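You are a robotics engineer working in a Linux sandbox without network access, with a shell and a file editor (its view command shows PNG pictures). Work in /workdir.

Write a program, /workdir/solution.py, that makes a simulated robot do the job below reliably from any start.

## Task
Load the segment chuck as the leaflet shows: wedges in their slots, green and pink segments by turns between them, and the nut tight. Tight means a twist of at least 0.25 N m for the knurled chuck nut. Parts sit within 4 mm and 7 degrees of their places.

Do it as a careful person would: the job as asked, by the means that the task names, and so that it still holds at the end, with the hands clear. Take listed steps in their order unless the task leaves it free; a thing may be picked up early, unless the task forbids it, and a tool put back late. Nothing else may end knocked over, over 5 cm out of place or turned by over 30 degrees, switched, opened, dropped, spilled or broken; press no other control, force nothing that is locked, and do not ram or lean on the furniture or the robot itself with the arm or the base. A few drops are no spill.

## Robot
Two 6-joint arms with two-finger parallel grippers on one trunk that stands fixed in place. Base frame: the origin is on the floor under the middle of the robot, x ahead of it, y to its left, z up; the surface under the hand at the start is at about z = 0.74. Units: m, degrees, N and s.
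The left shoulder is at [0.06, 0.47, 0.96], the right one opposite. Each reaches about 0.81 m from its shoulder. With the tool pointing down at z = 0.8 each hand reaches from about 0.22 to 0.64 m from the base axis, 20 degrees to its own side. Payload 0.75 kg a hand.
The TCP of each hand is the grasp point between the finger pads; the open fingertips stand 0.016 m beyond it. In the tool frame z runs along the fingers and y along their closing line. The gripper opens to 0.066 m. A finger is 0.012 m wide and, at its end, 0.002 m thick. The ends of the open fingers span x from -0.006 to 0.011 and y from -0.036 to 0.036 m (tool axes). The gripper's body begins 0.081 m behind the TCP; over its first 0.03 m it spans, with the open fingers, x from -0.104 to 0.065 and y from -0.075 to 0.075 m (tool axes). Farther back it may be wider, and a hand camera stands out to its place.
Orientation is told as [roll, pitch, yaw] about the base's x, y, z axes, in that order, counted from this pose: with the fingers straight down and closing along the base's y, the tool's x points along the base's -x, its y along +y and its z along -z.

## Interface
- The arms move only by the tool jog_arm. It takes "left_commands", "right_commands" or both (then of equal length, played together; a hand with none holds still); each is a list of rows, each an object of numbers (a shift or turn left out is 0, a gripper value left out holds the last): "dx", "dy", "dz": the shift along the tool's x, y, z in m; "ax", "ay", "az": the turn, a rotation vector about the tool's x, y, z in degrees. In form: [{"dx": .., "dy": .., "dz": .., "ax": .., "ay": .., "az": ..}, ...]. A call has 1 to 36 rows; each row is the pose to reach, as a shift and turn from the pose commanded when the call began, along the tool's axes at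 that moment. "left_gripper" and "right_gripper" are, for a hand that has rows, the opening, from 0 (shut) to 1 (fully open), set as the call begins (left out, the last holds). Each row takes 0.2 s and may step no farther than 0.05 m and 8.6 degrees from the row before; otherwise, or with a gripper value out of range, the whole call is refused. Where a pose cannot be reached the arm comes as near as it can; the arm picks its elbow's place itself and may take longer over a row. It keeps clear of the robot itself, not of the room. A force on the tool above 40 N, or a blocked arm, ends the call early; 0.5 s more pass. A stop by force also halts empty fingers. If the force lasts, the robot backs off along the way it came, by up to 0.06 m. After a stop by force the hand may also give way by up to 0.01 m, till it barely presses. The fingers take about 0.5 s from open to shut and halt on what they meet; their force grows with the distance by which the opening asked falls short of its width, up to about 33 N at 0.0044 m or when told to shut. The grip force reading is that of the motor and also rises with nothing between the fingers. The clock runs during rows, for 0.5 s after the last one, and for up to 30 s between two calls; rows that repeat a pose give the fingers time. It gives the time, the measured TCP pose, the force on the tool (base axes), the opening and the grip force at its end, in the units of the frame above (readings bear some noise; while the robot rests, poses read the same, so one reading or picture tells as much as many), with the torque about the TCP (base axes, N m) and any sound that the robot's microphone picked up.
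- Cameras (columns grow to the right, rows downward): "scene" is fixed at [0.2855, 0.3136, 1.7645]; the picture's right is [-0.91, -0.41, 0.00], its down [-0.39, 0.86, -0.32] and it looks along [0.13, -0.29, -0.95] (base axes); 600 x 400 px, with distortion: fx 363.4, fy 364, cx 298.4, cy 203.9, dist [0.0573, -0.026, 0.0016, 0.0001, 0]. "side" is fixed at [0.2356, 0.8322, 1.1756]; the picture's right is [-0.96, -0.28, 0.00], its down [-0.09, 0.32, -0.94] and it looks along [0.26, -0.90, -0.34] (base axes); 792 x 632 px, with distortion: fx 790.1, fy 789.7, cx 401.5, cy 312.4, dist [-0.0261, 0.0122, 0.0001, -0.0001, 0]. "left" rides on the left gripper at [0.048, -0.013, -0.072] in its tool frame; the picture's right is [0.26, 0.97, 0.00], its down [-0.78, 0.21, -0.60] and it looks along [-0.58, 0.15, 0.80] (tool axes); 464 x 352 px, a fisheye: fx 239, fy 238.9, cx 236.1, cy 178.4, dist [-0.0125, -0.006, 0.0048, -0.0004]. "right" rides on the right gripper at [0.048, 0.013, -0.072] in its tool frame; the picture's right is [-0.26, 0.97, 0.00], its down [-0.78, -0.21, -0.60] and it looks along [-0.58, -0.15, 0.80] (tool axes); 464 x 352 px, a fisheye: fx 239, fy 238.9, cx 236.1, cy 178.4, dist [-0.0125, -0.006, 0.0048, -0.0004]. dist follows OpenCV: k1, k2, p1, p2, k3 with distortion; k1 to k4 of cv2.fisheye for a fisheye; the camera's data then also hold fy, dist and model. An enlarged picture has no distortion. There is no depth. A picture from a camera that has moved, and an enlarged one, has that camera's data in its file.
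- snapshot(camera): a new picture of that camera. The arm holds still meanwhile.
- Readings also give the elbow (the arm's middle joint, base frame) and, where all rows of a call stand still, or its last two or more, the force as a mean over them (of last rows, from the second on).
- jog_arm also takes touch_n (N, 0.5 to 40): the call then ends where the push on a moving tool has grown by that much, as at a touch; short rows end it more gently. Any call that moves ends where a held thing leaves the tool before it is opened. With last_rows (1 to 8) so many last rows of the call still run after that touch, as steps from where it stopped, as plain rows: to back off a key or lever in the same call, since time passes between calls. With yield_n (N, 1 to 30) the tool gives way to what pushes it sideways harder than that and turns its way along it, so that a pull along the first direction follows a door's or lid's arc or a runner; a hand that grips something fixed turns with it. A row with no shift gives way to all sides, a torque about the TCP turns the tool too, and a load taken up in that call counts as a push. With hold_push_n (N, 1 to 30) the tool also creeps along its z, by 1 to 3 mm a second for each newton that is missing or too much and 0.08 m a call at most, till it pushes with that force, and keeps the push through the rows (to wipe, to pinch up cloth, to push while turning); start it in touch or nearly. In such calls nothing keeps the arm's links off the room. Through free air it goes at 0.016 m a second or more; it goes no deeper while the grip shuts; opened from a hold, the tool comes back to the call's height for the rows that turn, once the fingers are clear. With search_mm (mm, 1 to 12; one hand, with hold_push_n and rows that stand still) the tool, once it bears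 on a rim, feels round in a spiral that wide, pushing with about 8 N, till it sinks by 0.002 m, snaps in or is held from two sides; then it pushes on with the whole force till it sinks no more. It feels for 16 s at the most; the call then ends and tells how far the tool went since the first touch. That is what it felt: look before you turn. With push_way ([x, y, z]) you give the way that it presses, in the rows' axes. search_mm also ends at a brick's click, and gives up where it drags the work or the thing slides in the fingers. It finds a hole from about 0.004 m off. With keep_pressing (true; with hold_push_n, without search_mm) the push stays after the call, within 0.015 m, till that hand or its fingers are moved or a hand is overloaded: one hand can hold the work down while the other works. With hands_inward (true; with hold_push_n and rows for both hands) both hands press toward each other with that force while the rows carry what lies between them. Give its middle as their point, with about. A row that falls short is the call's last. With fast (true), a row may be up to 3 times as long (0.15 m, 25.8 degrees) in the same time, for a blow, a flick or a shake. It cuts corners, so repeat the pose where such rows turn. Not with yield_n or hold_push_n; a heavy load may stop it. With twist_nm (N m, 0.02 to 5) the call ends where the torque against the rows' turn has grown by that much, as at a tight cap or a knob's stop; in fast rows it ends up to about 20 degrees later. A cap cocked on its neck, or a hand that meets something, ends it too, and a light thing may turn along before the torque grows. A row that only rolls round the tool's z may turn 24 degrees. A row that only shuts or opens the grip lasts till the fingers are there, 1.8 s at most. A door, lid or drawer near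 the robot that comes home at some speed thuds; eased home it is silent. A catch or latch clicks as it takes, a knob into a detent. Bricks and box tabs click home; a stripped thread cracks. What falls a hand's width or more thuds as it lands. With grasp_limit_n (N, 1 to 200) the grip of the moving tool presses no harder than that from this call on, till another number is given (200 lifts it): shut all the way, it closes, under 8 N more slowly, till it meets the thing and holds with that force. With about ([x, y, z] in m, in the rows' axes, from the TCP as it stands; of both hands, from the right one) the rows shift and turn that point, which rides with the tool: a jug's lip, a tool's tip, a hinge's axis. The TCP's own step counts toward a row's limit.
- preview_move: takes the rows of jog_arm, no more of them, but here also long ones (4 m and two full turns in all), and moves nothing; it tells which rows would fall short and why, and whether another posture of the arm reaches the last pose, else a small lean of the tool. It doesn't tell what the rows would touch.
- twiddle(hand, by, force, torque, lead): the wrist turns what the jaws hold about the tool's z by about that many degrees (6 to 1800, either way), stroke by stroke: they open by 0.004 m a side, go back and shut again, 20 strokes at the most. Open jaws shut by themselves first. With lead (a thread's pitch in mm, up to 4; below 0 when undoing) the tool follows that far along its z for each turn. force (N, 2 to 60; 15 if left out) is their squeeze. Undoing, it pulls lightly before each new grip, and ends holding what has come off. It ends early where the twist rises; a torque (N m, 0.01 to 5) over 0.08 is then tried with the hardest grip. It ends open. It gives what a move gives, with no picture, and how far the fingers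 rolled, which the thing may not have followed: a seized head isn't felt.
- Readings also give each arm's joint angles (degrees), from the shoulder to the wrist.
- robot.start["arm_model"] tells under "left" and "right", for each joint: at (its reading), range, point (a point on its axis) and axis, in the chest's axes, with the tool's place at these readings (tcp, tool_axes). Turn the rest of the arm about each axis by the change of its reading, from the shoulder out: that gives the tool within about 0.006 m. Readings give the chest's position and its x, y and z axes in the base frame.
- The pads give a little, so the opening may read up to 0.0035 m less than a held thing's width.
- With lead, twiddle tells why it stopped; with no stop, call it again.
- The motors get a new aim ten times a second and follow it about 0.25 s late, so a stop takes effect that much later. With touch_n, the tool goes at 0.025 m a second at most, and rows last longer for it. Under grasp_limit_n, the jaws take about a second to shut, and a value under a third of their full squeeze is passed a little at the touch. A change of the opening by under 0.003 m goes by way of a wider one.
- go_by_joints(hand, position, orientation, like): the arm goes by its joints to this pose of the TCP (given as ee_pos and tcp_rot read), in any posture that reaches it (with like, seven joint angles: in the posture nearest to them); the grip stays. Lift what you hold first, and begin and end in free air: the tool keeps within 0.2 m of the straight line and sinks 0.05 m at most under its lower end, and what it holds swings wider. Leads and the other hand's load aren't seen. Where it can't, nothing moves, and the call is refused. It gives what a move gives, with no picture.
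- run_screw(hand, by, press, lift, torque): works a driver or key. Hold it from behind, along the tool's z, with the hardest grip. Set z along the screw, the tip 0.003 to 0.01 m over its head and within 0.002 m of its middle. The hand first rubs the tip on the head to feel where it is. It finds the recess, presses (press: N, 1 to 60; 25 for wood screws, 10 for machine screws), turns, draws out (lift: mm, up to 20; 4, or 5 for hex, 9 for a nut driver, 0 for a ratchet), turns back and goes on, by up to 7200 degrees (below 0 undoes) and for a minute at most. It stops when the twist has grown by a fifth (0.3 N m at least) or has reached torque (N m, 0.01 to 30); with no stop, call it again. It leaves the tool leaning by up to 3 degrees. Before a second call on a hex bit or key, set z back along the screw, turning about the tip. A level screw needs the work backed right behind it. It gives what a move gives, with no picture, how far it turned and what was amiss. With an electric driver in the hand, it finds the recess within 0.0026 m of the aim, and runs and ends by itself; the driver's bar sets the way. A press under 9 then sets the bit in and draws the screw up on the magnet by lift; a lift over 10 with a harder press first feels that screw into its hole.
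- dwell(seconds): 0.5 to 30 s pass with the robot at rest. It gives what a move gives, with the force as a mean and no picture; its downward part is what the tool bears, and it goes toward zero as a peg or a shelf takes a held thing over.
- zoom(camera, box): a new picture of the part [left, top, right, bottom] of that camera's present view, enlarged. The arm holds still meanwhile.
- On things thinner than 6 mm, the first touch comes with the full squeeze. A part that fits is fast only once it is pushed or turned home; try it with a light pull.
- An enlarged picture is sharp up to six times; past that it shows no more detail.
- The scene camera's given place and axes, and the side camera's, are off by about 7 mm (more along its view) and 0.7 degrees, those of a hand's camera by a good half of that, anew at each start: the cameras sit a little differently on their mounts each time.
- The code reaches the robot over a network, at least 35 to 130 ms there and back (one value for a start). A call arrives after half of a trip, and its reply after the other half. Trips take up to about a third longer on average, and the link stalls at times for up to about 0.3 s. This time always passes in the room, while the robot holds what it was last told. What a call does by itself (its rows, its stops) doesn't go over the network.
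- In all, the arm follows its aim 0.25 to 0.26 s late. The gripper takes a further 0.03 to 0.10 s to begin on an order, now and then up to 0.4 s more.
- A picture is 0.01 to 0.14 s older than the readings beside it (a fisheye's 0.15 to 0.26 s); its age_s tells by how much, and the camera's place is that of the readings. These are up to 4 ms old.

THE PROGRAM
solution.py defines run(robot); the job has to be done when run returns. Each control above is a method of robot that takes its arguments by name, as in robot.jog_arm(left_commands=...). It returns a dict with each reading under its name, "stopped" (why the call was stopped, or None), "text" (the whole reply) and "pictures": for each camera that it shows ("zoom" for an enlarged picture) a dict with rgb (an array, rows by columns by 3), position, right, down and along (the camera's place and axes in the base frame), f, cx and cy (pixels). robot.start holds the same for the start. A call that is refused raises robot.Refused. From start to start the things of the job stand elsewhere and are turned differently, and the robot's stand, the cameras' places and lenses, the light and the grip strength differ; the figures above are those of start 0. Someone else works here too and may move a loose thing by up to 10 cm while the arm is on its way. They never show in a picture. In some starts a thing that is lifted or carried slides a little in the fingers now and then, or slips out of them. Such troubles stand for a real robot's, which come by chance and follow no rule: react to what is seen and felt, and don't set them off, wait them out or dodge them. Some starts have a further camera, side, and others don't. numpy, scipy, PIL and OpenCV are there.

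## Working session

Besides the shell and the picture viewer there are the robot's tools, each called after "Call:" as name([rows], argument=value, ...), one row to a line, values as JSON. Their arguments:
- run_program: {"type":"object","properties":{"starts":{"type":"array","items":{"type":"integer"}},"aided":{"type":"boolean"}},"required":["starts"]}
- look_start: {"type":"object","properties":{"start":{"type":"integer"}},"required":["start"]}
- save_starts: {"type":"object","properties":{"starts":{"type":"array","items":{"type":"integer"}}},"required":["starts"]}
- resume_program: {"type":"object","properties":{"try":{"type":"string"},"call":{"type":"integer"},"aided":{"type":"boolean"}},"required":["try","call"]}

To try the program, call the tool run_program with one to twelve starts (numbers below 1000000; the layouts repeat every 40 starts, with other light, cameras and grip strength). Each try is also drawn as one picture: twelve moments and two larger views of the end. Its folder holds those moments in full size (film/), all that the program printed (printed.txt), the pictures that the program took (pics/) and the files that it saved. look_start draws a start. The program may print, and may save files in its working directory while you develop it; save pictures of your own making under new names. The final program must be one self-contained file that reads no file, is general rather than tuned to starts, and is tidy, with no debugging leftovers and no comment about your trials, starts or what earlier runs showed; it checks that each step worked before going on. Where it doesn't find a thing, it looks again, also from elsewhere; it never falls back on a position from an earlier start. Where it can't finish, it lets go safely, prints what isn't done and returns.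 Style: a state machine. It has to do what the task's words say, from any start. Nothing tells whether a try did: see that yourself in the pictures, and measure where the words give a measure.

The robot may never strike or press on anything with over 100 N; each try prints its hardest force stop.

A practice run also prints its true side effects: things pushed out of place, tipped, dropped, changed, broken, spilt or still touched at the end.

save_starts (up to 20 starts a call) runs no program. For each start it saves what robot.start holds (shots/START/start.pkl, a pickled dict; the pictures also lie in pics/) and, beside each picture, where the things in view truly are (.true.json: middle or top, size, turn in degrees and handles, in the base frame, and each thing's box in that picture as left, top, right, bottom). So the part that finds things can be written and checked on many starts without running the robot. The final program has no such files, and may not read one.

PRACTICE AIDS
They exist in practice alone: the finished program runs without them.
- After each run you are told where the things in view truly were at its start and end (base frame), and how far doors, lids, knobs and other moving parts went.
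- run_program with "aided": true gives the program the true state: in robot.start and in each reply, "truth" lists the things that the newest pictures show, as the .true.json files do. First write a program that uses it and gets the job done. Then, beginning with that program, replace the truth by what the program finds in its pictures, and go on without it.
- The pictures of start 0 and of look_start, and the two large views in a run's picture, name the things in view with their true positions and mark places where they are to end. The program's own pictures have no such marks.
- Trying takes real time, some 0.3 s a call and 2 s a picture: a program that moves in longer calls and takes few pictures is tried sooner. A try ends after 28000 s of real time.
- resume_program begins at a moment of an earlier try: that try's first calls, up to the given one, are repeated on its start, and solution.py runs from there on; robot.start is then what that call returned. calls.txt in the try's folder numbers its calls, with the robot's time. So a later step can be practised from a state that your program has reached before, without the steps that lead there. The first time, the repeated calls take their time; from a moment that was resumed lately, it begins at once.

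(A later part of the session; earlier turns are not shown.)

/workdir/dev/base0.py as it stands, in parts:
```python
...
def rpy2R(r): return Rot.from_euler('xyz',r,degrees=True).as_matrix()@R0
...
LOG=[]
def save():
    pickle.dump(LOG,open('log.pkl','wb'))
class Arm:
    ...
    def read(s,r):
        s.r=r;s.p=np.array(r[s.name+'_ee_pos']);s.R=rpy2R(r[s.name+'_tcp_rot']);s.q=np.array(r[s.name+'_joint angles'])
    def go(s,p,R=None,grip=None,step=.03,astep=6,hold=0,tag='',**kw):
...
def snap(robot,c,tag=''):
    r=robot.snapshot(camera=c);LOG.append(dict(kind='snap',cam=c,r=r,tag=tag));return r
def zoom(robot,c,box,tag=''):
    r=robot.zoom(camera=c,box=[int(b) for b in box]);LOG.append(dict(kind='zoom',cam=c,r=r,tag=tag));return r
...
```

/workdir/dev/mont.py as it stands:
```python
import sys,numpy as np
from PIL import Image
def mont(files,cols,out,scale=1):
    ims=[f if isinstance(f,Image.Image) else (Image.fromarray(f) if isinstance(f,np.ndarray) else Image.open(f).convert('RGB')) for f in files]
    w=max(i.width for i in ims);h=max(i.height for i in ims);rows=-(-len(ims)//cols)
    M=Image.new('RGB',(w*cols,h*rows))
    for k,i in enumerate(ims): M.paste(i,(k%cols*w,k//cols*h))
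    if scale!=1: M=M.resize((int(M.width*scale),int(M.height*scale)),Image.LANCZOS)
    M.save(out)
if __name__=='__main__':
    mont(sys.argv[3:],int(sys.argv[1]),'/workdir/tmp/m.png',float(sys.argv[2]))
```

View /workdir/tmp/m1.png

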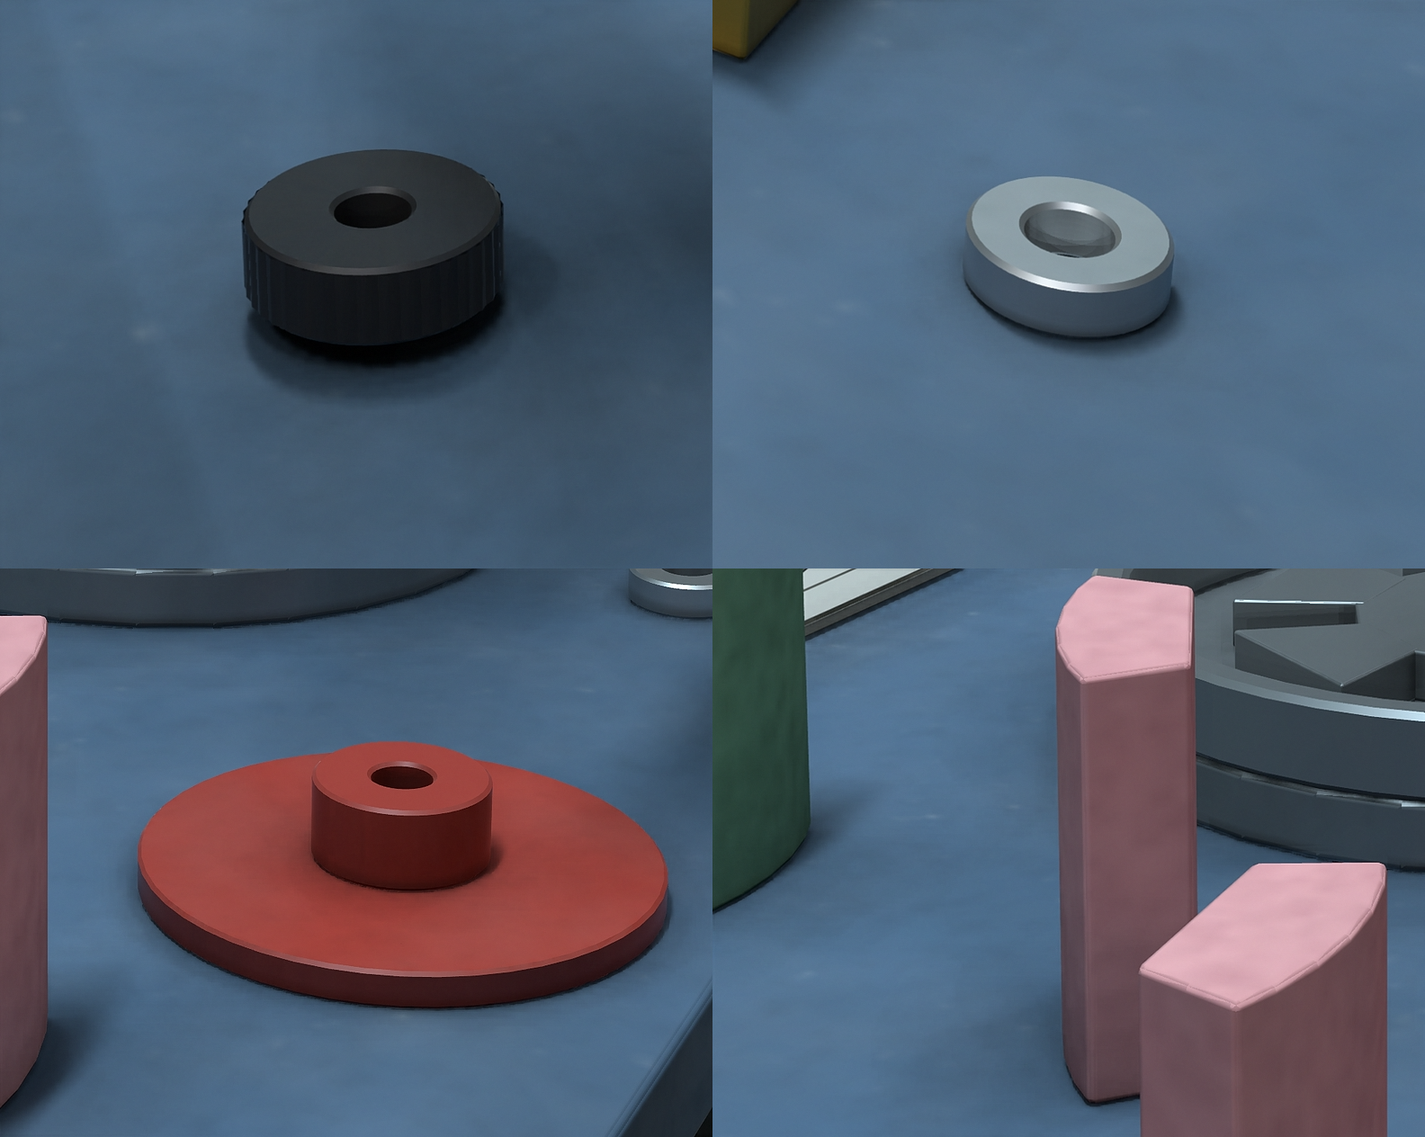

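View /workdir/tmp/m.png

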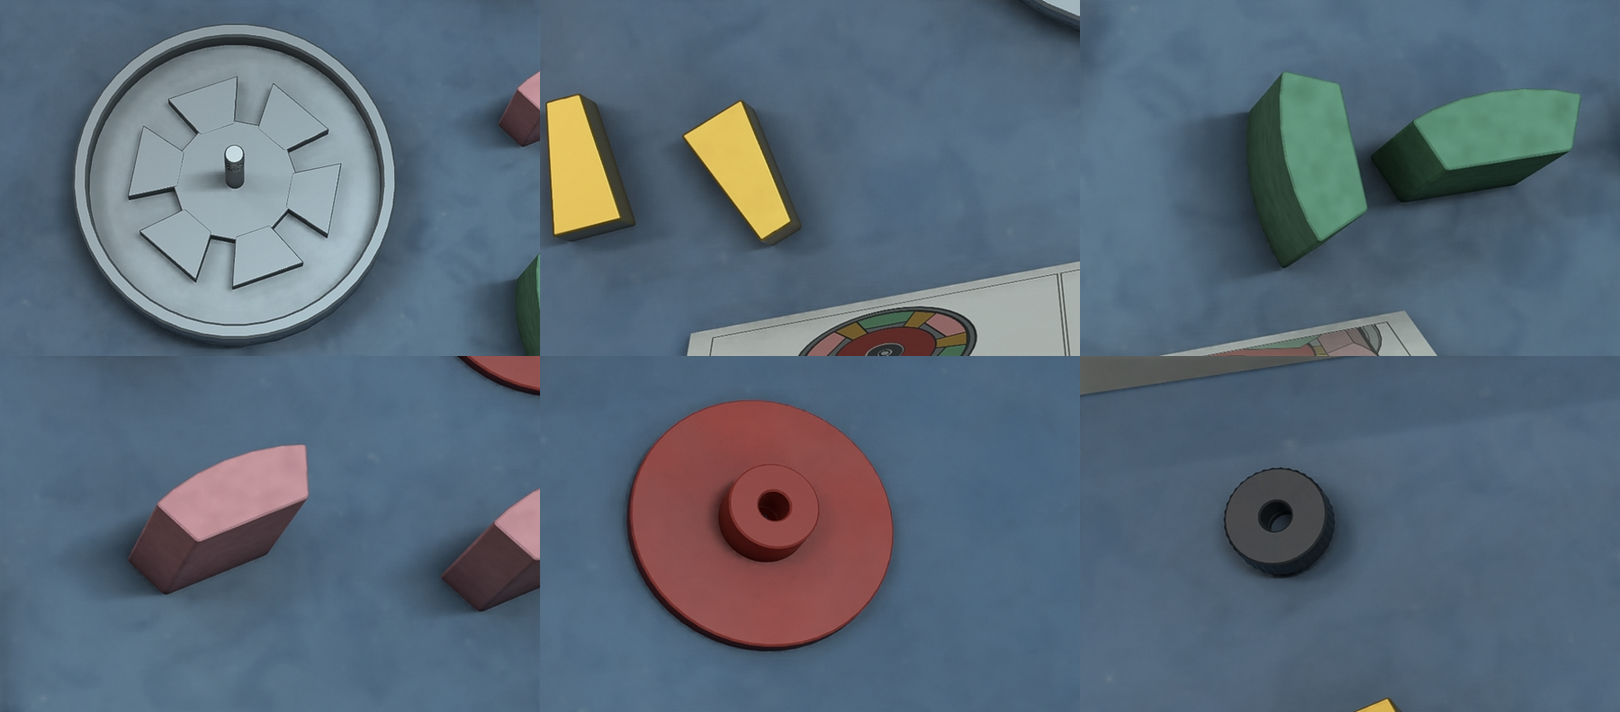

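```bash
cd /workdir; cat > dev/v0.py <<'E'
# geometry-measuring version of the edge fitter
import numpy as np, cv2
from scipy.spatial.transform import Rotation as Rot
def pose(R=np.eye(3),p=(0,0,0)):
    T=np.eye(4);T[:3,:3]=R;T[:3,3]=p;return T
def rv(v): return cv2.Rodrigues(np.asarray(v,float))[0]
def Rz(a): return rv([0,0,a])
def inv(T): return pose(T[:3,:3].T,-T[:3,:3].T@T[:3,3])
def app(T,P): return P@T[:3,:3].T+T[:3,3]
def unit(v): return v/np.maximum(np.linalg.norm(v,axis=-1,keepdims=True),1e-12)
class View:
    def __init__(s,pic):
        s.rgb=pic['rgb'];s.f=np.array([pic['f'],pic.get('fy',pic['f'])]);s.c=np.array([pic['cx'],pic['cy']])
        s.model=pic.get('model');s.k=pic.get('dist')
        U,_,Vt=np.linalg.svd(np.array([pic['right'],pic['down'],pic['along']]).T)
        s.T=pose(U@Vt,pic['position'])
        s.img=cv2.GaussianBlur(np.sqrt(s.rgb.astype(np.float32)+8),(0,0),.6)
    def project(s,X):
        if s.model=='fisheye':
            r=np.hypot(X[:,0],X[:,1])+1e-12;t=np.arctan2(r,X[:,2]);t2=t*t;k=s.k
            x=X[:,:2]*(t*(1+t2*(k[0]+t2*(k[1]+t2*(k[2]+t2*k[3]))))/r)[:,None]
        else:
            x=X[:,:2]/X[:,2:]
            if s.model=='radial':
                k=s.k;r2=(x*x).sum(1);a,b=x.T
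                x=x*(1+r2*(k[0]+r2*(k[1]+r2*k[4])))[:,None]+np.c_[2*k[2]*a*b+k[3]*(r2+2*a*a),k[2]*(r2+2*b*b)+2*k[3]*a*b]
        return x*s.f+s.c
Z=np.array([0,0,1.])
class Shape:
    def __init__(s): s.E=[];s.solids=[];s.rim=None
    def edge(s,a,b,na,nb,n,c=0,smooth=False,concave=False):
        a=np.array(a,float);b=np.array(b,float)
        for t in (np.arange(n)+.5)/n: s.E.append(np.r_[a+(b-a)*t,unit(b-a),na,nb,c,smooth,concave])
    def prism(s,poly,z0,z1,n=4,nv=4,c=0,top=None,bottom=True,skip=()):
        poly=np.array(poly,float);nx=np.roll(poly,-1,0);d=nx-poly;N=unit(np.c_[d[:,1],-d[:,0],0*d[:,0]])
        for i in range(len(poly)):
            k=n[i] if hasattr(n,'__len__') else n
            if i not in skip:
                s.edge([*poly[i],z1],[*nx[i],z1],Z,N[i],k,c)
                if bottom: s.edge([*poly[i],z0],[*nx[i],z0],N[i],N[i],k,0)
            if nv: s.edge([*poly[i],z0],[*poly[i],z1],N[i-1],N[i],nv,c*(N[i-1]@N[i]<.9),N[i-1]@N[i]>.9)
        s.solids.append((np.r_[N,[Z,-Z]],np.r_[(N[:,:2]*poly).sum(1),z1,-z0]))
    def circle(s,r,z,n,up,out,c=0):
        for a in np.arange(n)*2*np.pi/n:
            e=np.array([np.cos(a),np.sin(a),0]);s.E.append(np.r_[e*r+Z*z,-e[1],e[0],0,Z*up if up else e*out,e*out,c,0,0])
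    def cyl(s,r,z0,z1,n=48,nv=4,c=0,cb=0,bottom=True):
        s.circle(r,z1,n,1,1,c)
        if bottom: s.circle(r,z0,n,-1 if cb else 0,1,cb)
        a=np.arange(96)*2*np.pi/96;N=np.c_[np.cos(a+np.pi/96),np.sin(a+np.pi/96),0*a]
        for i in range(96):
            p=r*np.array([np.cos(a[i]),np.sin(a[i])]);s.edge([*p,z0+c],[*p,z1-c],N[i-1],N[i],nv,0,True)
        s.solids.append((np.r_[N[::4],[Z,-Z]],np.r_[np.full(24,r*.99),z1,-z0]))
    def done(s): s.E=np.array(s.E);return s
    def points(s,eye):
        E=s.E;P=E[:,:3];T=E[:,3:6];A=E[:,6:9];B=E[:,9:12];c=E[:,12:13]
        v=unit(eye-P);fa=(A*v).sum(1)>0;fb=(B*v).sum(1)>0
        sil=fa^fb;ok=np.where(E[:,13]>0,sil,fa|fb)
        m=np.cross(T,v);m*=np.sign((m*(A+B)).sum(1))[:,None]
        w=np.where(sil,(m*(A-B)).sum(1)>0,.5)[:,None]
        Q=P-c*(w*B+(1-w)*A)
        O=P+v*.0015
        for N,d in s.solids:
            num=d-.0003-O@N.T;den=v@N.T;t=num/np.where(abs(den)<1e-9,1e-9,den)
            ok&=~(np.where(den<0,t,0).max(1)<np.where(den>=0,t,9).min(1))
        if s.rim:
            ri,ro,z=s.rim;X=O+v*((z-O[:,2])/v[:,2])[:,None]
            ok&=~((P[:,2]<z-.001)&(np.hypot(*P[:,:2].T)<ri+.001)&(np.hypot(*X[:,:2].T)>ri))
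        return Q,T,ok,sil
def search(V,u,n,L):
    t=np.c_[-n[:,1],n[:,0]];o=np.arange(-L,L+.1,.5);prof=0
    for k in(-1,0,1):
        g=(u+t*k)[:,None]+o[None,:,None]*n[:,None]
        prof=prof+cv2.remap(V.img,g.astype(np.float32),None,cv2.INTER_CUBIC,borderMode=cv2.BORDER_REPLICATE)/3
    G=np.linalg.norm(prof[:,2:]-prof[:,:-2],axis=2);a,b,c=G[:,:-2],G[:,1:-1],G[:,2:]
    pk=(b>a)&(b>=c);off=o[2:-2]+.25*(a-c)/np.minimum(a-2*b+c,-1e-6)
    return off,np.where(pk,b,0)
def draw(V,u,ok=None,k=2):
    im=cv2.resize(V.rgb,None,fx=k,fy=k,interpolation=cv2.INTER_CUBIC)
    for i,p in enumerate(u):
        cv2.circle(im,tuple(int(round(x)) for x in ((p+.5)*k-.5)),1,(255,0,255) if ok is None or ok[i] else (255,255,0),-1)
    return im
E
cat > dev/geo.py <<'E'
import sys,pickle,json;sys.path.insert(0,'dev')
from v0 import *
from mont import mont
from scipy.optimize import least_squares
def chuck(g):
    S=Shape();S.cyl(.1,0,g['zr'],c=g['c'],n=96,bottom=False);S.solids=[];S.circle(g['ri'],g['zr'],96,1,-1,g['ci']);S.circle(g['ri'],g['zf'],96,0,-1)
    S.E=[e for e in S.E]
    S.circle(.1,g['zb'],96,0,1);S.circle(.1,g['zg'],96,0,1)
    S.rim=(g['ri'],.1,g['zr'])
    hub=[]
    for k in range(6):
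        R=Rz(k*np.pi/3)[:2,:2];R2=Rz((k+1)*np.pi/3)[:2,:2]
        poly=[R@[g['a'],g['wa']],R@[g['b'],g['wb']],R2@[g['b'],-g['wb']],R2@[g['a'],-g['wa']]]
        S.prism(poly,g['zf'],g['zs'],n=8,nv=2,skip=(3,))
        hub+=[R@[g['a'],-g['wa']],R@[g['a'],g['wa']]]
    S.prism(hub,g['zf'],g['zs'],n=5,nv=0,skip=(1,3,5,7,9,11))
    S.cyl(g['rs'],g['zs'],g['zt'],n=24,nv=15,c=.001)
    return S.done()
def wedge(g):
    S=Shape();l=g['l']/2;S.prism([[-l,-g['w0']],[l,-g['w1']],[l,g['w1']],[-l,g['w0']]],0,g['h'],n=[20,10,20,5],nv=12,c=g['c']);return S.done()
def seg(g):
    S=Shape();a=np.linspace(-1,1,9)*np.arcsin(g['w1']/g['R'])
    arc=np.c_[g['t']/2-g['R']*(1-np.cos(a)),g['R']*np.sin(a)]
    S.prism([[-g['t']/2,-g['w0']],*arc,[-g['t']/2,g['w0']]],0,g['h'],n=[8]+[3]*8+[8,16],nv=25,c=g['c']);return S.done()
def plate(g):
    S=Shape();S.cyl(g['R'],0,g['t'],n=96,c=g['c']);S.cyl(g['r'],g['t'],g['h'],c=g['c']);S.circle(g['b'],g['h'],32,1,-1,0);return S.done()
def collar(g):
    S=Shape();S.cyl(g['R'],0,g['h'],c=g['c']);S.circle(g['b'],g['h'],32,1,-1,0);return S.done()
def nut(g):
    S=Shape();S.cyl(g['R'],g['z'],g['h'],c=g['c']);S.circle(g['b'],g['h'],32,1,-1,0);return S.done()
def views(name):
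    out=[]
    for d in('005_start1','005_start10'):
        for e in pickle.load(open(f'runs/{d}/log.pkl','rb')):
            if e['kind']=='zoom' and name in e['tag']['name']:
                t=e['tag'];V=View(e['r']['pictures']['zoom']);out.append([V,inv(V.T)@pose(Rz(np.radians(t['yaw'])),[*t['centre'][:2],.74])])
    if name=='body':
        for f,t in(('003_start0/pics/007',(.514,-.072,-78)),('004_start17/pics/005',(.367,-.099,-137)),('004_start17/pics/004',(.367,-.099,-137))):
            p=json.load(open(f'runs/{f}_zoom.json'));p['rgb']=cv2.imread(f'runs/{f}_zoom.png')[:,:,::-1].copy();V=View(p);out.append([V,inv(V.T)@pose(Rz(np.radians(t[2])),[*t[:2],.74])])
    return out
def fit(name,mk,g,free,Ls=(14,10,7,5,4,3,3)):
    VS=views(name);S=mk(g)
    for v in VS:
        V,T=v;Q,Tn,ok,_=S.points(inv(T)[:3,3]);u=V.project(app(T,Q[ok]));n=unit(V.project(app(T,Q[ok]+Tn[ok]*1e-4))-u)[:,::-1]*[1,-1]
        b=cv2.GaussianBlur(V.img,(0,0),2.5);gx=cv2.Sobel(b,-1,1,0);gy=cv2.Sobel(b,-1,0,1);best=(0,)
        for dx in range(-120,121,3):
            for dy in range(-120,121,3):
                x=np.clip(u[:,0]+dx,0,b.shape[1]-1).astype(int);y=np.clip(u[:,1]+dy,0,b.shape[0]-1).astype(int)
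                sc=np.minimum(np.linalg.norm(gx[y,x]*n[:,:1]+gy[y,x]*n[:,1:],axis=1),1.5).sum()
                if sc>best[0]: best=(sc,dx,dy)
        v[1]=pose(np.eye(3),np.r_[np.array(best[1:])/V.f*T[2,3],0])@T
    x=np.r_[[g[k]*1e3 for k in free],np.zeros(6*len(VS))];nf=len(free)
    def un(x): 
        gg=dict(g);gg.update({k:x[i]/1e3 for i,k in enumerate(free)});return gg
    def TT(i,x): d=x[nf+6*i:nf+6*i+6];return VS[i][1]@pose(rv(d[3:]/100),d[:3]/1e3)
    cache={}
    def shape(x):
        k=x[:nf].tobytes()
        if k not in cache:
            S=mk(un(x));S2=Shape();S2.E=S.E;cache[k]=(S,[S2.points(inv(T)[:3,3])[0] for V,T in VS])
        return cache[k]
    for L in Ls:
        M=[];S=shape(x)[0];ims=[]
        for i,(V,_) in enumerate(VS):
            T=TT(i,x);Q,Tn,ok,_=S.points(inv(T)[:3,3]);u=V.project(app(T,Q[ok]));n=unit(V.project(app(T,Q[ok]+Tn[ok]*1e-4))-u)[:,::-1]*[1,-1]
            off,G=search(V,u,n,L+1);w=np.minimum(G,1.5)*np.exp(-.5*(off/(L*.6))**2);j=w.argmax(1);r=np.arange(len(u))
            good=G[r,j]>.12;M.append((np.where(ok)[0][good],(u+n*off[r,j][:,None])[good],n[good]));ims.append(draw(V,u,good,1))
        def res(x):
            out=[];QQ=shape(x)[1]
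            for i,(V,_) in enumerate(VS):
                idx,m,n=M[i];out.append(((V.project(app(TT(i,x),QQ[i][idx]))-m)*n).sum(1));out.append(x[nf+6*i:nf+6*i+6]/[8,8,8,1.2,1.2,2]*3)
            return np.concatenate(out)
        r=least_squares(res,x,loss='cauchy',f_scale=L/4,max_nfev=8,diff_step=None);x=r.x
    print(name,{k:round(v*1e3,2) for k,v in un(x).items()},'med',np.median(abs(r.fun)));print(np.round(x[nf:].reshape(-1,6),1))
    return ims
if __name__=='__main__':
    w=sys.argv[1]
    if w=='body':
        g=dict(zr=.04,c=.002,ci=.002,ri=.089,zf=.018,zb=.001,zg=.018,a=.036,wa=.007,b=.065,wb=.011,zs=.028,rs=.006,zt=.094)
        ims=fit('body',chuck,g,[k for k in g if k not in('c','ci','zb')])
        mont([ims[4],ims[5],ims[1],ims[3]],2,'tmp/m.png')
    else:
        a=fit('wedge',wedge,dict(l=.051,w0=.006,w1=.0135,h=.03,c=.0004),['l','w0','w1','h'])
        g=dict(t=.026,w0=.024,w1=.032,R=.088,h=.085,c=.0005)
        b=fit('fine',seg,g,['t','w0','w1','R','h']);c=fit('coarse',seg,g,['t','w0','w1','R','h'])
        d=fit('plate',plate,dict(R=.056,t=.007,r=.019,h=.026,b=.0065,c=.0008),['R','t','r','h','b'])
        e=fit('collar',collar,dict(R=.015,h=.009,b=.0065,c=.0008),['R','h','b'])
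        f=fit('nut',nut,dict(R=.021,z=.005,h=.019,b=.0062,c=.0008),['R','z','b'])
        mont([a[0],b[4],c[2],d[2],e[0],f[0]],3,'tmp/m1.png',.7)
E
time python3 dev/geo.py body & time python3 dev/geo.py parts; wait
```

```text
wedge {'l': np.float64(51.0), 'w0': np.float64(6.34), 'w1': np.float64(13.13), 'h': np.float64(29.07), 'c': 0.4} med 0.31432604611504766
[[-1.7 -2.1  0.   0.8 -0.6  1.3]
 [ 2.7  4.3 -1.1 -0.3 -0.  -0.4]
 [ 0.6  1.6 -0.   9.9  0.1  1.8]
 [ 0.6  2.2 10.7  1.  -1.   0. ]
 [-0.2 -0.5  1.9 -3.3  0.2 -0.9]
 [-0.1  0.9  0.8  0.7  0.8  0.1]
 [ 0.1 -0.1 -0.6  0.7  0.  -0.5]
 [ 0.8  2.8  6.4  0.6 -0.2 -0.3]]
fine {'t': np.float64(26.23), 'w0': np.float64(23.96), 'w1': np.float64(32.0), 'R': np.float64(85.6), 'h': np.float64(84.51), 'c': 0.5} med 0.2872077853112348
[[ -7.9 -18.7  -4.7  -1.7   0.6   1.6]
 [  0.9 -14.   -3.1  -1.3  -0.4  -1.8]
 [ -0.3  -0.8   0.7   0.4  -1.5   0.6]
 [ -3.    0.1   9.8   1.   -1.5  -0.2]
 [  0.1 -11.6  -3.7  -1.2   0.9  -1.9]
 [ -1.7   5.2  -1.6   3.    0.3  -1.3]
 [  1.   -0.7   5.5  -0.    1.1   0.1]
 [  1.    0.9   0.9  -0.1  -1.   -0. ]]
coarse {'t': np.float64(26.15), 'w0': np.float64(23.26), 'w1': np.float64(31.95), 'R': np.float64(82.31), 'h': np.float64(84.23), 'c': 0.5} med 0.3068287905457635
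[[-7.4  1.7 -0.9  0.2  2.2  0.2]
 [ 0.3 -0.2  0.5 -1.4  0.3  0.3]
 [ 1.5  1.2 14.5 -1.  -0.5  2.1]
 [ 0.2  0.9  9.2  0.5 -1.2  0.1]
 [-0.7  1.4  0.9  1.7  0.1 -1. ]
 [-0.5  0.3  0.6  1.5  0.1 -0.8]
 [ 0.1  0.8 11.7  0.7 -0.9  0.7]
 [-0.1  1.1  9.7 -0.1 -0.8  0.7]]
plate {'R': np.float64(56.01), 't': np.float64(7.37), 'r': np.float64(18.87), 'h': np.float64(25.07), 'b': np.float64(6.52), 'c': 0.8} med 0.4875817354753982
[[ 0.1  0.1  0.1  0.2  0.5  0. ]
 [-0.7 -0.3  2.2 -0.6  1.7 -0. ]
 [-0.2  0.1  0.3  0.5  0.7 -0. ]
 [-0.6  1.8 -0.5  3.3 -0.2 -0. ]]
collar {'R': np.float64(14.92), 'h': np.float64(7.62), 'b': np.float64(6.75), 'c': 0.8} med 0.4748927274362489
[[  0.4   1.4   0.7   2.3  -0.1  -0. ]
 [ -3.9 -21.1 -40.  -43.3   0.1  -0.1]
 [  5.6  -4.6   4.2   1.8   1.1   0. ]
 [ -0.6  -0.5  -0.9   0.1  -0.    0. ]]
nut {'R': np.float64(21.34), 'z': np.float64(6.24), 'h': 19.0, 'b': np.float64(6.5), 'c': 0.8} med 0.40982239827321226
[[ 6.6  1.5 -3.9  0.6 -0.5  0. ]
 [ 1.1  0.7  0.  -0.1 -5.7 -0. ]
 [-0.7  0.4  0.2  0.3  0.9 -0. ]
 [ 0.5 -0.2  0.9 -0.   0.1 -0. ]]
body {'zr': np.float64(37.81), 'c': 2.0, 'ci': 2.0, 'ri': np.float64(92.35), 'zf': np.float64(16.88), 'zb': 1.0, 'zg': np.float64(17.14), 'a': np.float64(37.69), 'wa': np.float64(7.73), 'b': np.float64(66.81), 'wb': np.float64(11.48), 'zs': np.float64(28.53), 'rs': np.float64(5.86), 'zt': np.float64(93.81)} med 0.39082671862500307
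[[-12.4  -8.4  -5.7  -0.3  -0.2  -0.4]
 [  2.   -2.7  -4.6  -0.   -1.6   0.3]
 [ -9.9  -4.9  -2.9   0.9   0.3  -0.1]
 [ -1.1   2.1  -6.2   0.9   0.7   0.3]
 [  6.4   0.9  -2.6  -0.2   1.   -0.3]
 [ -1.8  -0.6  -1.7   0.5  -0.3   0.5]
 [  3.   -6.8 -22.3  -1.7   0.7   0.1]]
real	0m39.844s
user	0m44.338s
sys	0m0.255s

real	0m42.403s
user	0m36.696s
sys	0m0.483s
```

View /workdir/tmp/m.png

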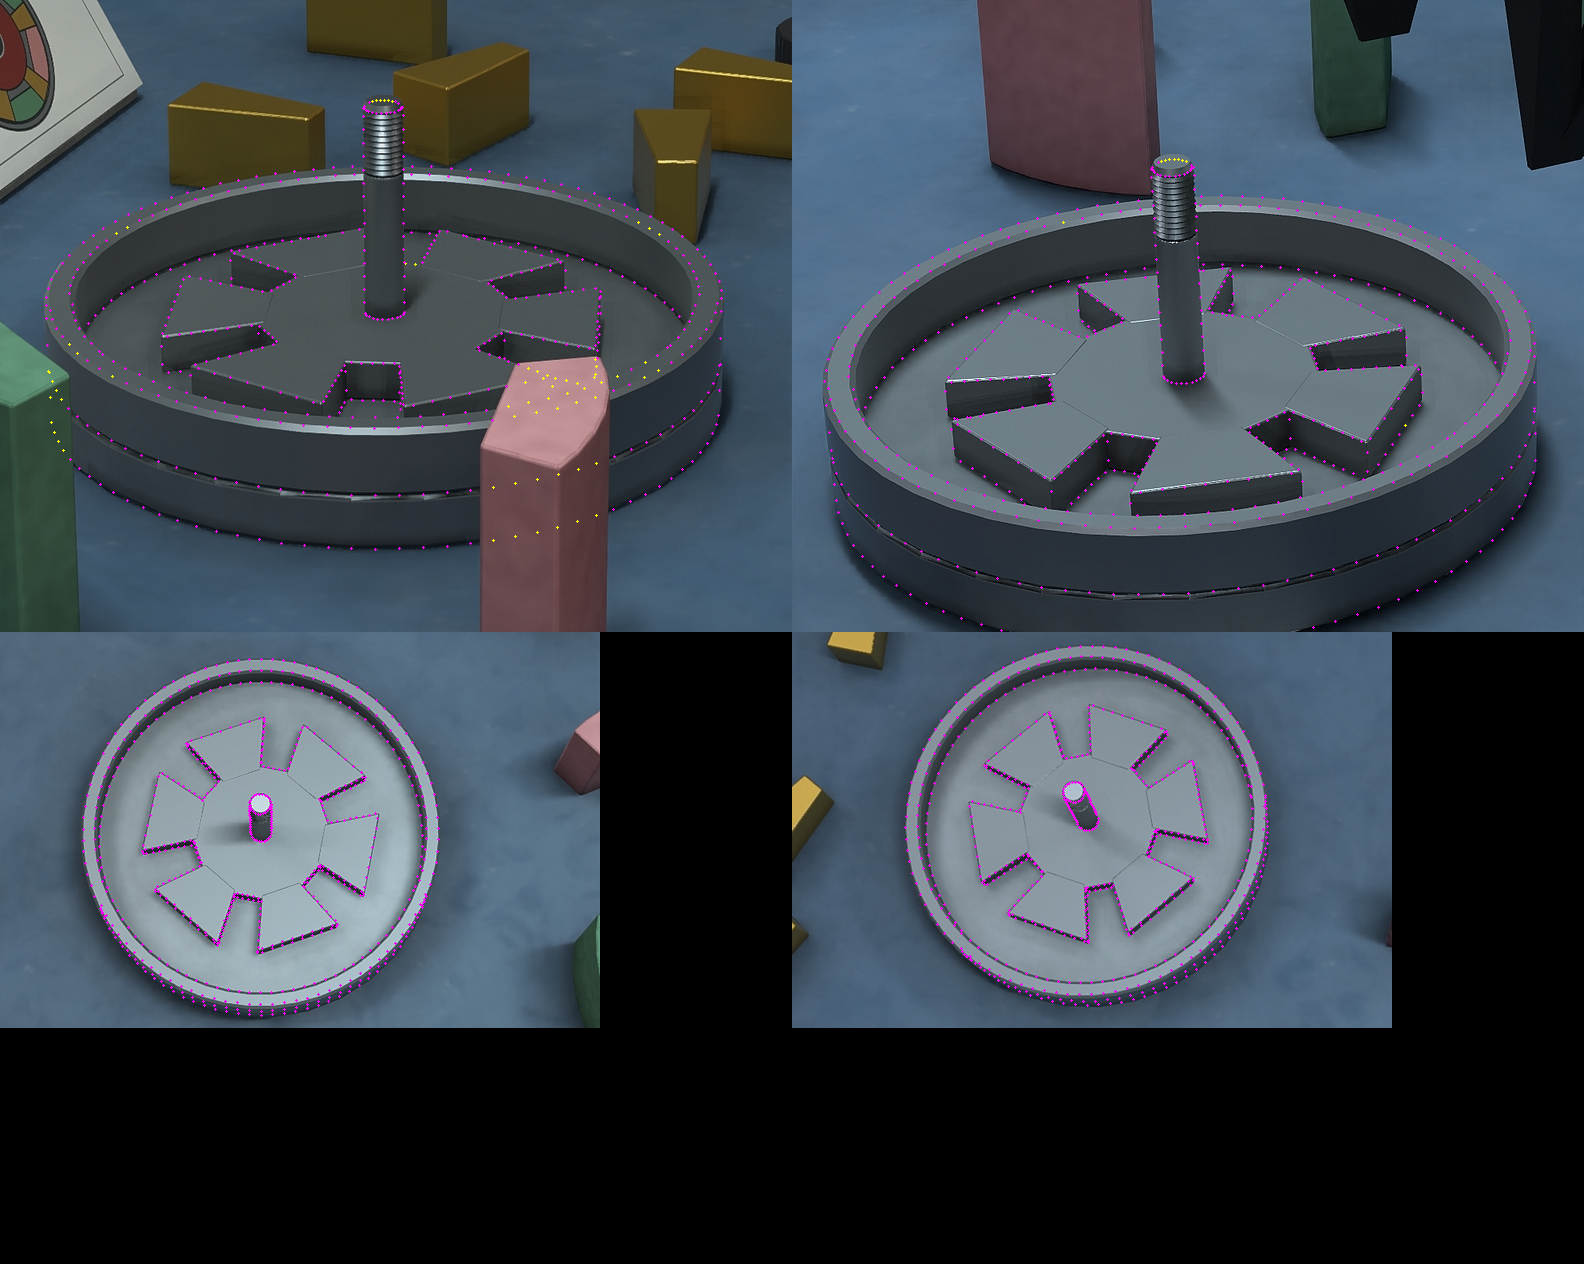

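```bash
cd /workdir
cat > dev/e3.py <<'E'
def run(robot):
    import io,contextlib
    try:
        with contextlib.redirect_stdout(open('out.txt','w')): main(robot)
    finally: save()
def main(robot):
    T=robot.start['truth']
    if isinstance(T,dict): T=T['things']
    LOG.append(dict(kind='start',r=robot.start))
    C=np.array([*T[0]['centre'][:2],.74])
    L=Arm(robot,'left');R=Arm(robot,'right')
    rng=np.random.default_rng(1)
    L.go([.25,.5,1.05],rpy2R([0,0,0]));R.go([.25,-.5,1.05],rpy2R([0,0,0]))
    for A,sg in((R,-1),(L,1)):
        sh=np.array([.06,.47*sg,0]);u=C-sh;u[2]=0;d=np.linalg.norm(u);u/=d;h=np.degrees(np.arctan2(u[1],u[0]))
        def ori(yaw,lean,side=0): return rv(np.cross(u,[0,0,1])*np.radians(lean))@rv(u*np.radians(side))@rpy2R([0,0,h+yaw])
        for g in (1,.6,.3,0):
            A.go(A.cp,A.cR,grip=g,hold=3);snap(robot,A.name,'finger');
            if g==1: zoom(robot,A.name,[150,80,330,260],'finger')
        A.go(A.cp,A.cR,grip=1)
        for yaw,lean,side,back,z in [(0,0,0,.07,.2),(0,0,0,.07,.14),(0,20,0,0,.14),(0,40,0,-.03,.15),(60,30,15,0,.15),(120,10,-15,.03,.15),(160,0,0,.08,.15),(80,0,0,.08,.15),(0,0,20,.12,.15),(-70,0,-20,.1,.16),(-140,20,0,.02,.16),(-70,30,0,0,.14),(0,0,0,.15,.22),(0,10,0,.04,.13)]:
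            A.go(C-u*back+[0,0,z],ori(yaw,lean,side),hold=1,astep=8,tag='big');snap(robot,A.name,'big')
        p0=A.cp.copy();R0_=A.cR.copy()
        v=np.cross([0,0,1],u)
        for ax in (v,u,np.array([0,0,1.])):
            for k in (4,8,12,8,4,0,-4,-8,-4,0):
                A.go(p0+ax*k*1e-3,R0_,hold=1,tag='small')
                if sg<0: snap(robot,A.name,'small')
        for k in (2,4,2,0,-2,-4,0):
            A.go(p0,rv([0,0,np.radians(k)])@R0_,hold=1,tag='small')
            if sg<0: snap(robot,A.name,'small')
        for k in range(4):
            r=robot.dwell(seconds=2);A.read(r);LOG.append(dict(kind='jog',arm=A.name,cp=A.cp.copy(),cR=A.cR.copy(),r=r,tag='dwell'))
        snap(robot,A.name,'dwell')
        A.go([.25,.5*sg,1.05],rpy2R([0,0,0]))
E
cat dev/base0.py dev/e3.py > solution.py
```

```text
(no output)
```

Call:
run_program(starts=[6,16,24,28], aided=true)

```text
start 6: the program ran to its end; ended at 202 s after 201 calls; force stops 0; side effects: none; picture: runs/006_start6/film.png
truly, at the start (base frame, m): chuck body middle [0.369, 0.055, 0.787], turned 82.0 degrees; brass wedge middle [0.544, -0.106, 0.755], turned -60.0 degrees; coarse grinding segment middle [0.509, 0.254, 0.782], turned -160.0 degrees; brass wedge middle [0.49, -0.234, 0.755], turned -48.0 degrees; fine grinding segment middle [0.405, 0.225, 0.782], turned -158.0 degrees; brass wedge middle [0.541, -0.327, 0.755], turned 25.0 degrees; coarse grinding segment middle [0.519, 0.34, 0.782], turned -168.0 degrees; brass wedge middle [0.408, -0.152, 0.755], turned -10.0 degrees; fine grinding segment middle [0.457, 0.339, 0.782], turned 30.0 degrees; brass wedge middle [0.396, -0.214, 0.755], turned -22.0 degrees; coarse grinding segment middle [0.507,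 0.437, 0.782], turned -88.0 degrees; brass wedge middle [0.372, -0.319, 0.755], turned -47.0 degrees; fine grinding segment middle [0.408, 0.47, 0.782], turned -149.0 degrees; clamp plate middle [0.289, 0.333, 0.753], turned -66.0 degrees; thrust collar middle [0.486, -0.121, 0.744], turned 169.0 degrees; knurled chuck nut middle [0.269, -0.135, 0.749], turned 129.0 degrees
truly, at the end (base frame, m): chuck body middle [0.369, 0.055, 0.787], turned 82.0 degrees; brass wedge middle [0.544, -0.106, 0.755], turned -60.0 degrees; coarse grinding segment middle [0.509, 0.254, 0.782], turned -160.0 degrees; brass wedge middle [0.49, -0.234, 0.755], turned -48.0 degrees; fine grinding segment middle [0.405, 0.225, 0.782], turned -158.0 degrees; brass wedge middle [0.541, -0.327, 0.755], turned 25.0 degrees; coarse grinding segment middle [0.519, 0.34, 0.782], turned -168.0 degrees; brass wedge middle [0.408, -0.152, 0.755], turned -10.0 degrees; fine grinding segment middle [0.457, 0.339, 0.782], turned 30.0 degrees; brass wedge middle [0.396, -0.214, 0.755], turned -22.0 degrees; coarse grinding segment middle [0.507, 0.437, 0.782], turned -88.0 degrees; brass wedge middle [0.372, -0.319, 0.755], turned -47.0 degrees; fine grinding segment middle [0.408, 0.47, 0.782], turned -149.0 degrees; clamp plate middle [0.289, 0.333, 0.753], turned -66.0 degrees; thrust collar middle [0.486, -0.121, 0.744], turned 169.0 degrees; knurled chuck nut middle [0.269, -0.135, 0.749], turned 129.0 degrees

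start 16: the program ran to its end; ended at 193 s after 201 calls; force stops 0; side effects: none; picture: runs/006_start16/film.png
truly, at the start (base frame, m): chuck body middle [0.398, 0.029, 0.787], turned 177.0 degrees; brass wedge middle [0.553, -0.149, 0.755], turned -5.0 degrees; coarse grinding segment middle [0.549, 0.212, 0.782], turned 180.0 degrees; brass wedge middle [0.538, -0.198, 0.755], turned -169.0 degrees; fine grinding segment middle [0.47, 0.204, 0.782], turned 175.0 degrees; brass wedge middle [0.635, -0.288, 0.755], turned -180.0 degrees; coarse grinding segment middle [0.592, 0.359, 0.782], turned -128.0 degrees; brass wedge middle [0.478, -0.134, 0.755], turned 9.0 degrees; fine grinding segment middle [0.495, 0.3, 0.782], turned 160.0 degrees; brass wedge middle [0.552, -0.087, 0.755], turned -97.0 degrees; coarse grinding segment middle [0.542, 0.48, 0.782], turned -148.0 degrees; brass wedge middle [0.449, -0.222, 0.755], turned 88.0 degrees; fine grinding segment middle [0.529, 0.383, 0.782], turned 178.0 degrees; clamp plate middle [0.37, 0.408, 0.753], turned -150.0 degrees; thrust collar middle [0.404, -0.14, 0.744], turned 64.0 degrees; knurled chuck nut middle [0.438, -0.312, 0.749], turned 113.0 degrees
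truly, at the end (base frame, m): chuck body middle [0.398, 0.029, 0.787], turned 177.0 degrees; brass wedge middle [0.553, -0.149, 0.755], turned -5.0 degrees; coarse grinding segment middle [0.549, 0.212, 0.782], turned 180.0 degrees; brass wedge middle [0.538, -0.198, 0.755], turned -169.0 degrees; fine grinding segment middle [0.47, 0.204, 0.782], turned 175.0 degrees; brass wedge middle [0.635, -0.288, 0.755], turned -180.0 degrees; coarse grinding segment middle [0.592, 0.359, 0.782], turned -128.0 degrees; brass wedge middle [0.478, -0.134, 0.755], turned 9.0 degrees; fine grinding segment middle [0.495, 0.3, 0.782], turned 160.0 degrees; brass wedge middle [0.552, -0.087, 0.755], turned -97.0 degrees; coarse grinding segment middle [0.542, 0.48, 0.782], turned -148.0 degrees; brass wedge middle [0.449, -0.222, 0.755], turned 88.0 degrees; fine grinding segment middle [0.529, 0.383, 0.782], turned 178.0 degrees; clamp plate middle [0.37, 0.408, 0.753], turned -150.0 degrees; thrust collar middle [0.404, -0.14, 0.744], turned 64.0 degrees; knurled chuck nut middle [0.438, -0.312, 0.749], turned 113.0 degrees

start 24: the program ran to its end; ended at 194 s after 201 calls; force stops 0; side effects: none; picture: runs/006_start24/film.png
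truly, at the start (base frame, m): chuck body middle [0.436, -0.047, 0.787], turned -94.0 degrees; brass wedge middle [0.537, -0.242, 0.755], turned -40.0 degrees; coarse grinding segment middle [0.529, 0.171, 0.782], turned 179.0 degrees; brass wedge middle [0.571, -0.308, 0.755], turned -7.0 degrees; fine grinding segment middle [0.444, 0.13, 0.782], turned 160.0 degrees; brass wedge middle [0.555, -0.426, 0.755], turned 36.0 degrees; coarse grinding segment middle [0.645, 0.218, 0.782], turned 92.0 degrees; brass wedge middle [0.375, -0.223, 0.755], turned -88.0 degrees; fine grinding segment middle [0.437, 0.224, 0.782], turned 166.0 degrees; brass wedge middle [0.455, -0.271, 0.755], turned 58.0 degrees; coarse grinding segment middle [0.55, 0.263, 0.782], turned -161.0 degrees; brass wedge middle [0.472, -0.38, 0.755], turned 20.0 degrees; fine grinding segment middle [0.476, 0.364, 0.782], turned -162.0 degrees; clamp plate middle [0.29, 0.193, 0.753], turned -123.0 degrees; thrust collar middle [0.343, -0.287, 0.744], turned -16.0 degrees; knurled chuck nut middle [0.356, -0.362, 0.749], turned 101.0 degrees
truly, at the end (base frame, m): chuck body middle [0.436, -0.047, 0.787], turned -94.0 degrees; brass wedge middle [0.537, -0.242, 0.755], turned -40.0 degrees; coarse grinding segment middle [0.529, 0.171, 0.782], turned 179.0 degrees; brass wedge middle [0.571, -0.308, 0.755], turned -7.0 degrees; fine grinding segment middle [0.444, 0.13, 0.782], turned 160.0 degrees; brass wedge middle [0.555, -0.426, 0.755], turned 36.0 degrees; coarse grinding segment middle [0.645, 0.218, 0.782], turned 92.0 degrees; brass wedge middle [0.375, -0.223, 0.755], turned -88.0 degrees; fine grinding segment middle [0.437, 0.224, 0.782], turned 166.0 degrees; brass wedge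 middle [0.455, -0.271, 0.755], turned 58.0 degrees; coarse grinding segment middle [0.55, 0.263, 0.782], turned -161.0 degrees; brass wedge middle [0.472, -0.38, 0.755], turned 20.0 degrees; fine grinding segment middle [0.476, 0.364, 0.782], turned -162.0 degrees; clamp plate middle [0.29, 0.193, 0.753], turned -123.0 degrees; thrust collar middle [0.343, -0.287, 0.744], turned -16.0 degrees; knurled chuck nut middle [0.356, -0.362, 0.749], turned 101.0 degrees

start 28: the program ran to its end; ended at 203 s after 201 calls; force stops 0; side effects: none; picture: runs/006_start28/film.png
truly, at the start (base frame, m): chuck body middle [0.443, -0.014, 0.787], turned 93.0 degrees; brass wedge middle [0.499, -0.19, 0.755], turned -37.0 degrees; coarse grinding segment middle [0.51, 0.17, 0.782], turned 25.0 degrees; brass wedge middle [0.492, -0.264, 0.755], turned -32.0 degrees; fine grinding segment middle [0.355, 0.154, 0.782], turned 159.0 degrees; brass wedge middle [0.596, -0.356, 0.755], turned 18.0 degrees; coarse grinding segment middle [0.533, 0.278, 0.782], turned -158.0 degrees; brass wedge middle [0.42, -0.203, 0.755], turned 112.0 degrees; fine grinding segment middle [0.421, 0.297, 0.782], turned 157.0 degrees; brass wedge middle [0.287, -0.236, 0.755], turned 10.0 degrees; coarse grinding segment middle [0.539, 0.408, 0.782], turned 177.0 degrees; brass wedge middle [0.476, -0.326, 0.755], turned 21.0 degrees; fine grinding segment middle [0.456, 0.393, 0.782], turned -154.0 degrees; clamp plate middle [0.299, 0.318, 0.753], turned 166.0 degrees; thrust collar middle [0.262, -0.176, 0.744], turned 26.0 degrees; knurled chuck nut middle [0.328, -0.34, 0.749], turned 53.0 degrees
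truly, at the end (base frame, m): chuck body middle [0.443, -0.014, 0.787], turned 93.0 degrees; brass wedge middle [0.499, -0.19, 0.755], turned -37.0 degrees; coarse grinding segment middle [0.51, 0.17, 0.782], turned 25.0 degrees; brass wedge middle [0.492, -0.264, 0.755], turned -32.0 degrees; fine grinding segment middle [0.355, 0.154, 0.782], turned 159.0 degrees; brass wedge middle [0.596, -0.356, 0.755], turned 18.0 degrees; coarse grinding segment middle [0.533, 0.278, 0.782], turned -158.0 degrees; brass wedge middle [0.42, -0.203, 0.755], turned 112.0 degrees; fine grinding segment middle [0.421, 0.297, 0.782], turned 157.0 degrees; brass wedge middle [0.287, -0.236, 0.755], turned 10.0 degrees; coarse grinding segment middle [0.539, 0.408, 0.782], turned 177.0 degrees; brass wedge middle [0.476, -0.326, 0.755], turned 21.0 degrees; fine grinding segment middle [0.456, 0.393, 0.782], turned -154.0 degrees; clamp plate middle [0.299, 0.318, 0.753], turned 166.0 degrees; thrust collar middle [0.262, -0.176, 0.744], turned 26.0 degrees; knurled chuck nut middle [0.328, -0.34, 0.749], turned 53.0 degrees
```

```bash
cd /workdir; ls -la --time-style=full-iso runs/006*/log.pkl; python3 - <<'E'
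import pickle,sys
sys.path.insert(0,'dev');from mont import mont
A=pickle.load(open('runs/006_start24/log.pkl','rb'))
ims=[list(e['r']['pictures'].values())[0]['rgb'] for e in A if e.get('tag')=='finger' and e['kind']=='zoom']
import numpy as np
ims=[(255*(i/255.)**.5).astype(np.uint8) for i in ims]
mont(ims,2,'tmp/m.png',1.5)
E
```

```text
-rw-r--r-- 1 agent agent 42017859 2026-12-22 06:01:37.832414251 +0000 runs/006_start16/log.pkl
-rw-r--r-- 1 agent agent 42018754 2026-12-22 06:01:32.264414016 +0000 runs/006_start24/log.pkl
-rw-r--r-- 1 agent agent 42018249 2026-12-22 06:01:45.916414592 +0000 runs/006_start28/log.pkl
-rw-r--r-- 1 agent agent 42017303 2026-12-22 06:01:47.580414662 +0000 runs/006_start6/log.pkl
```

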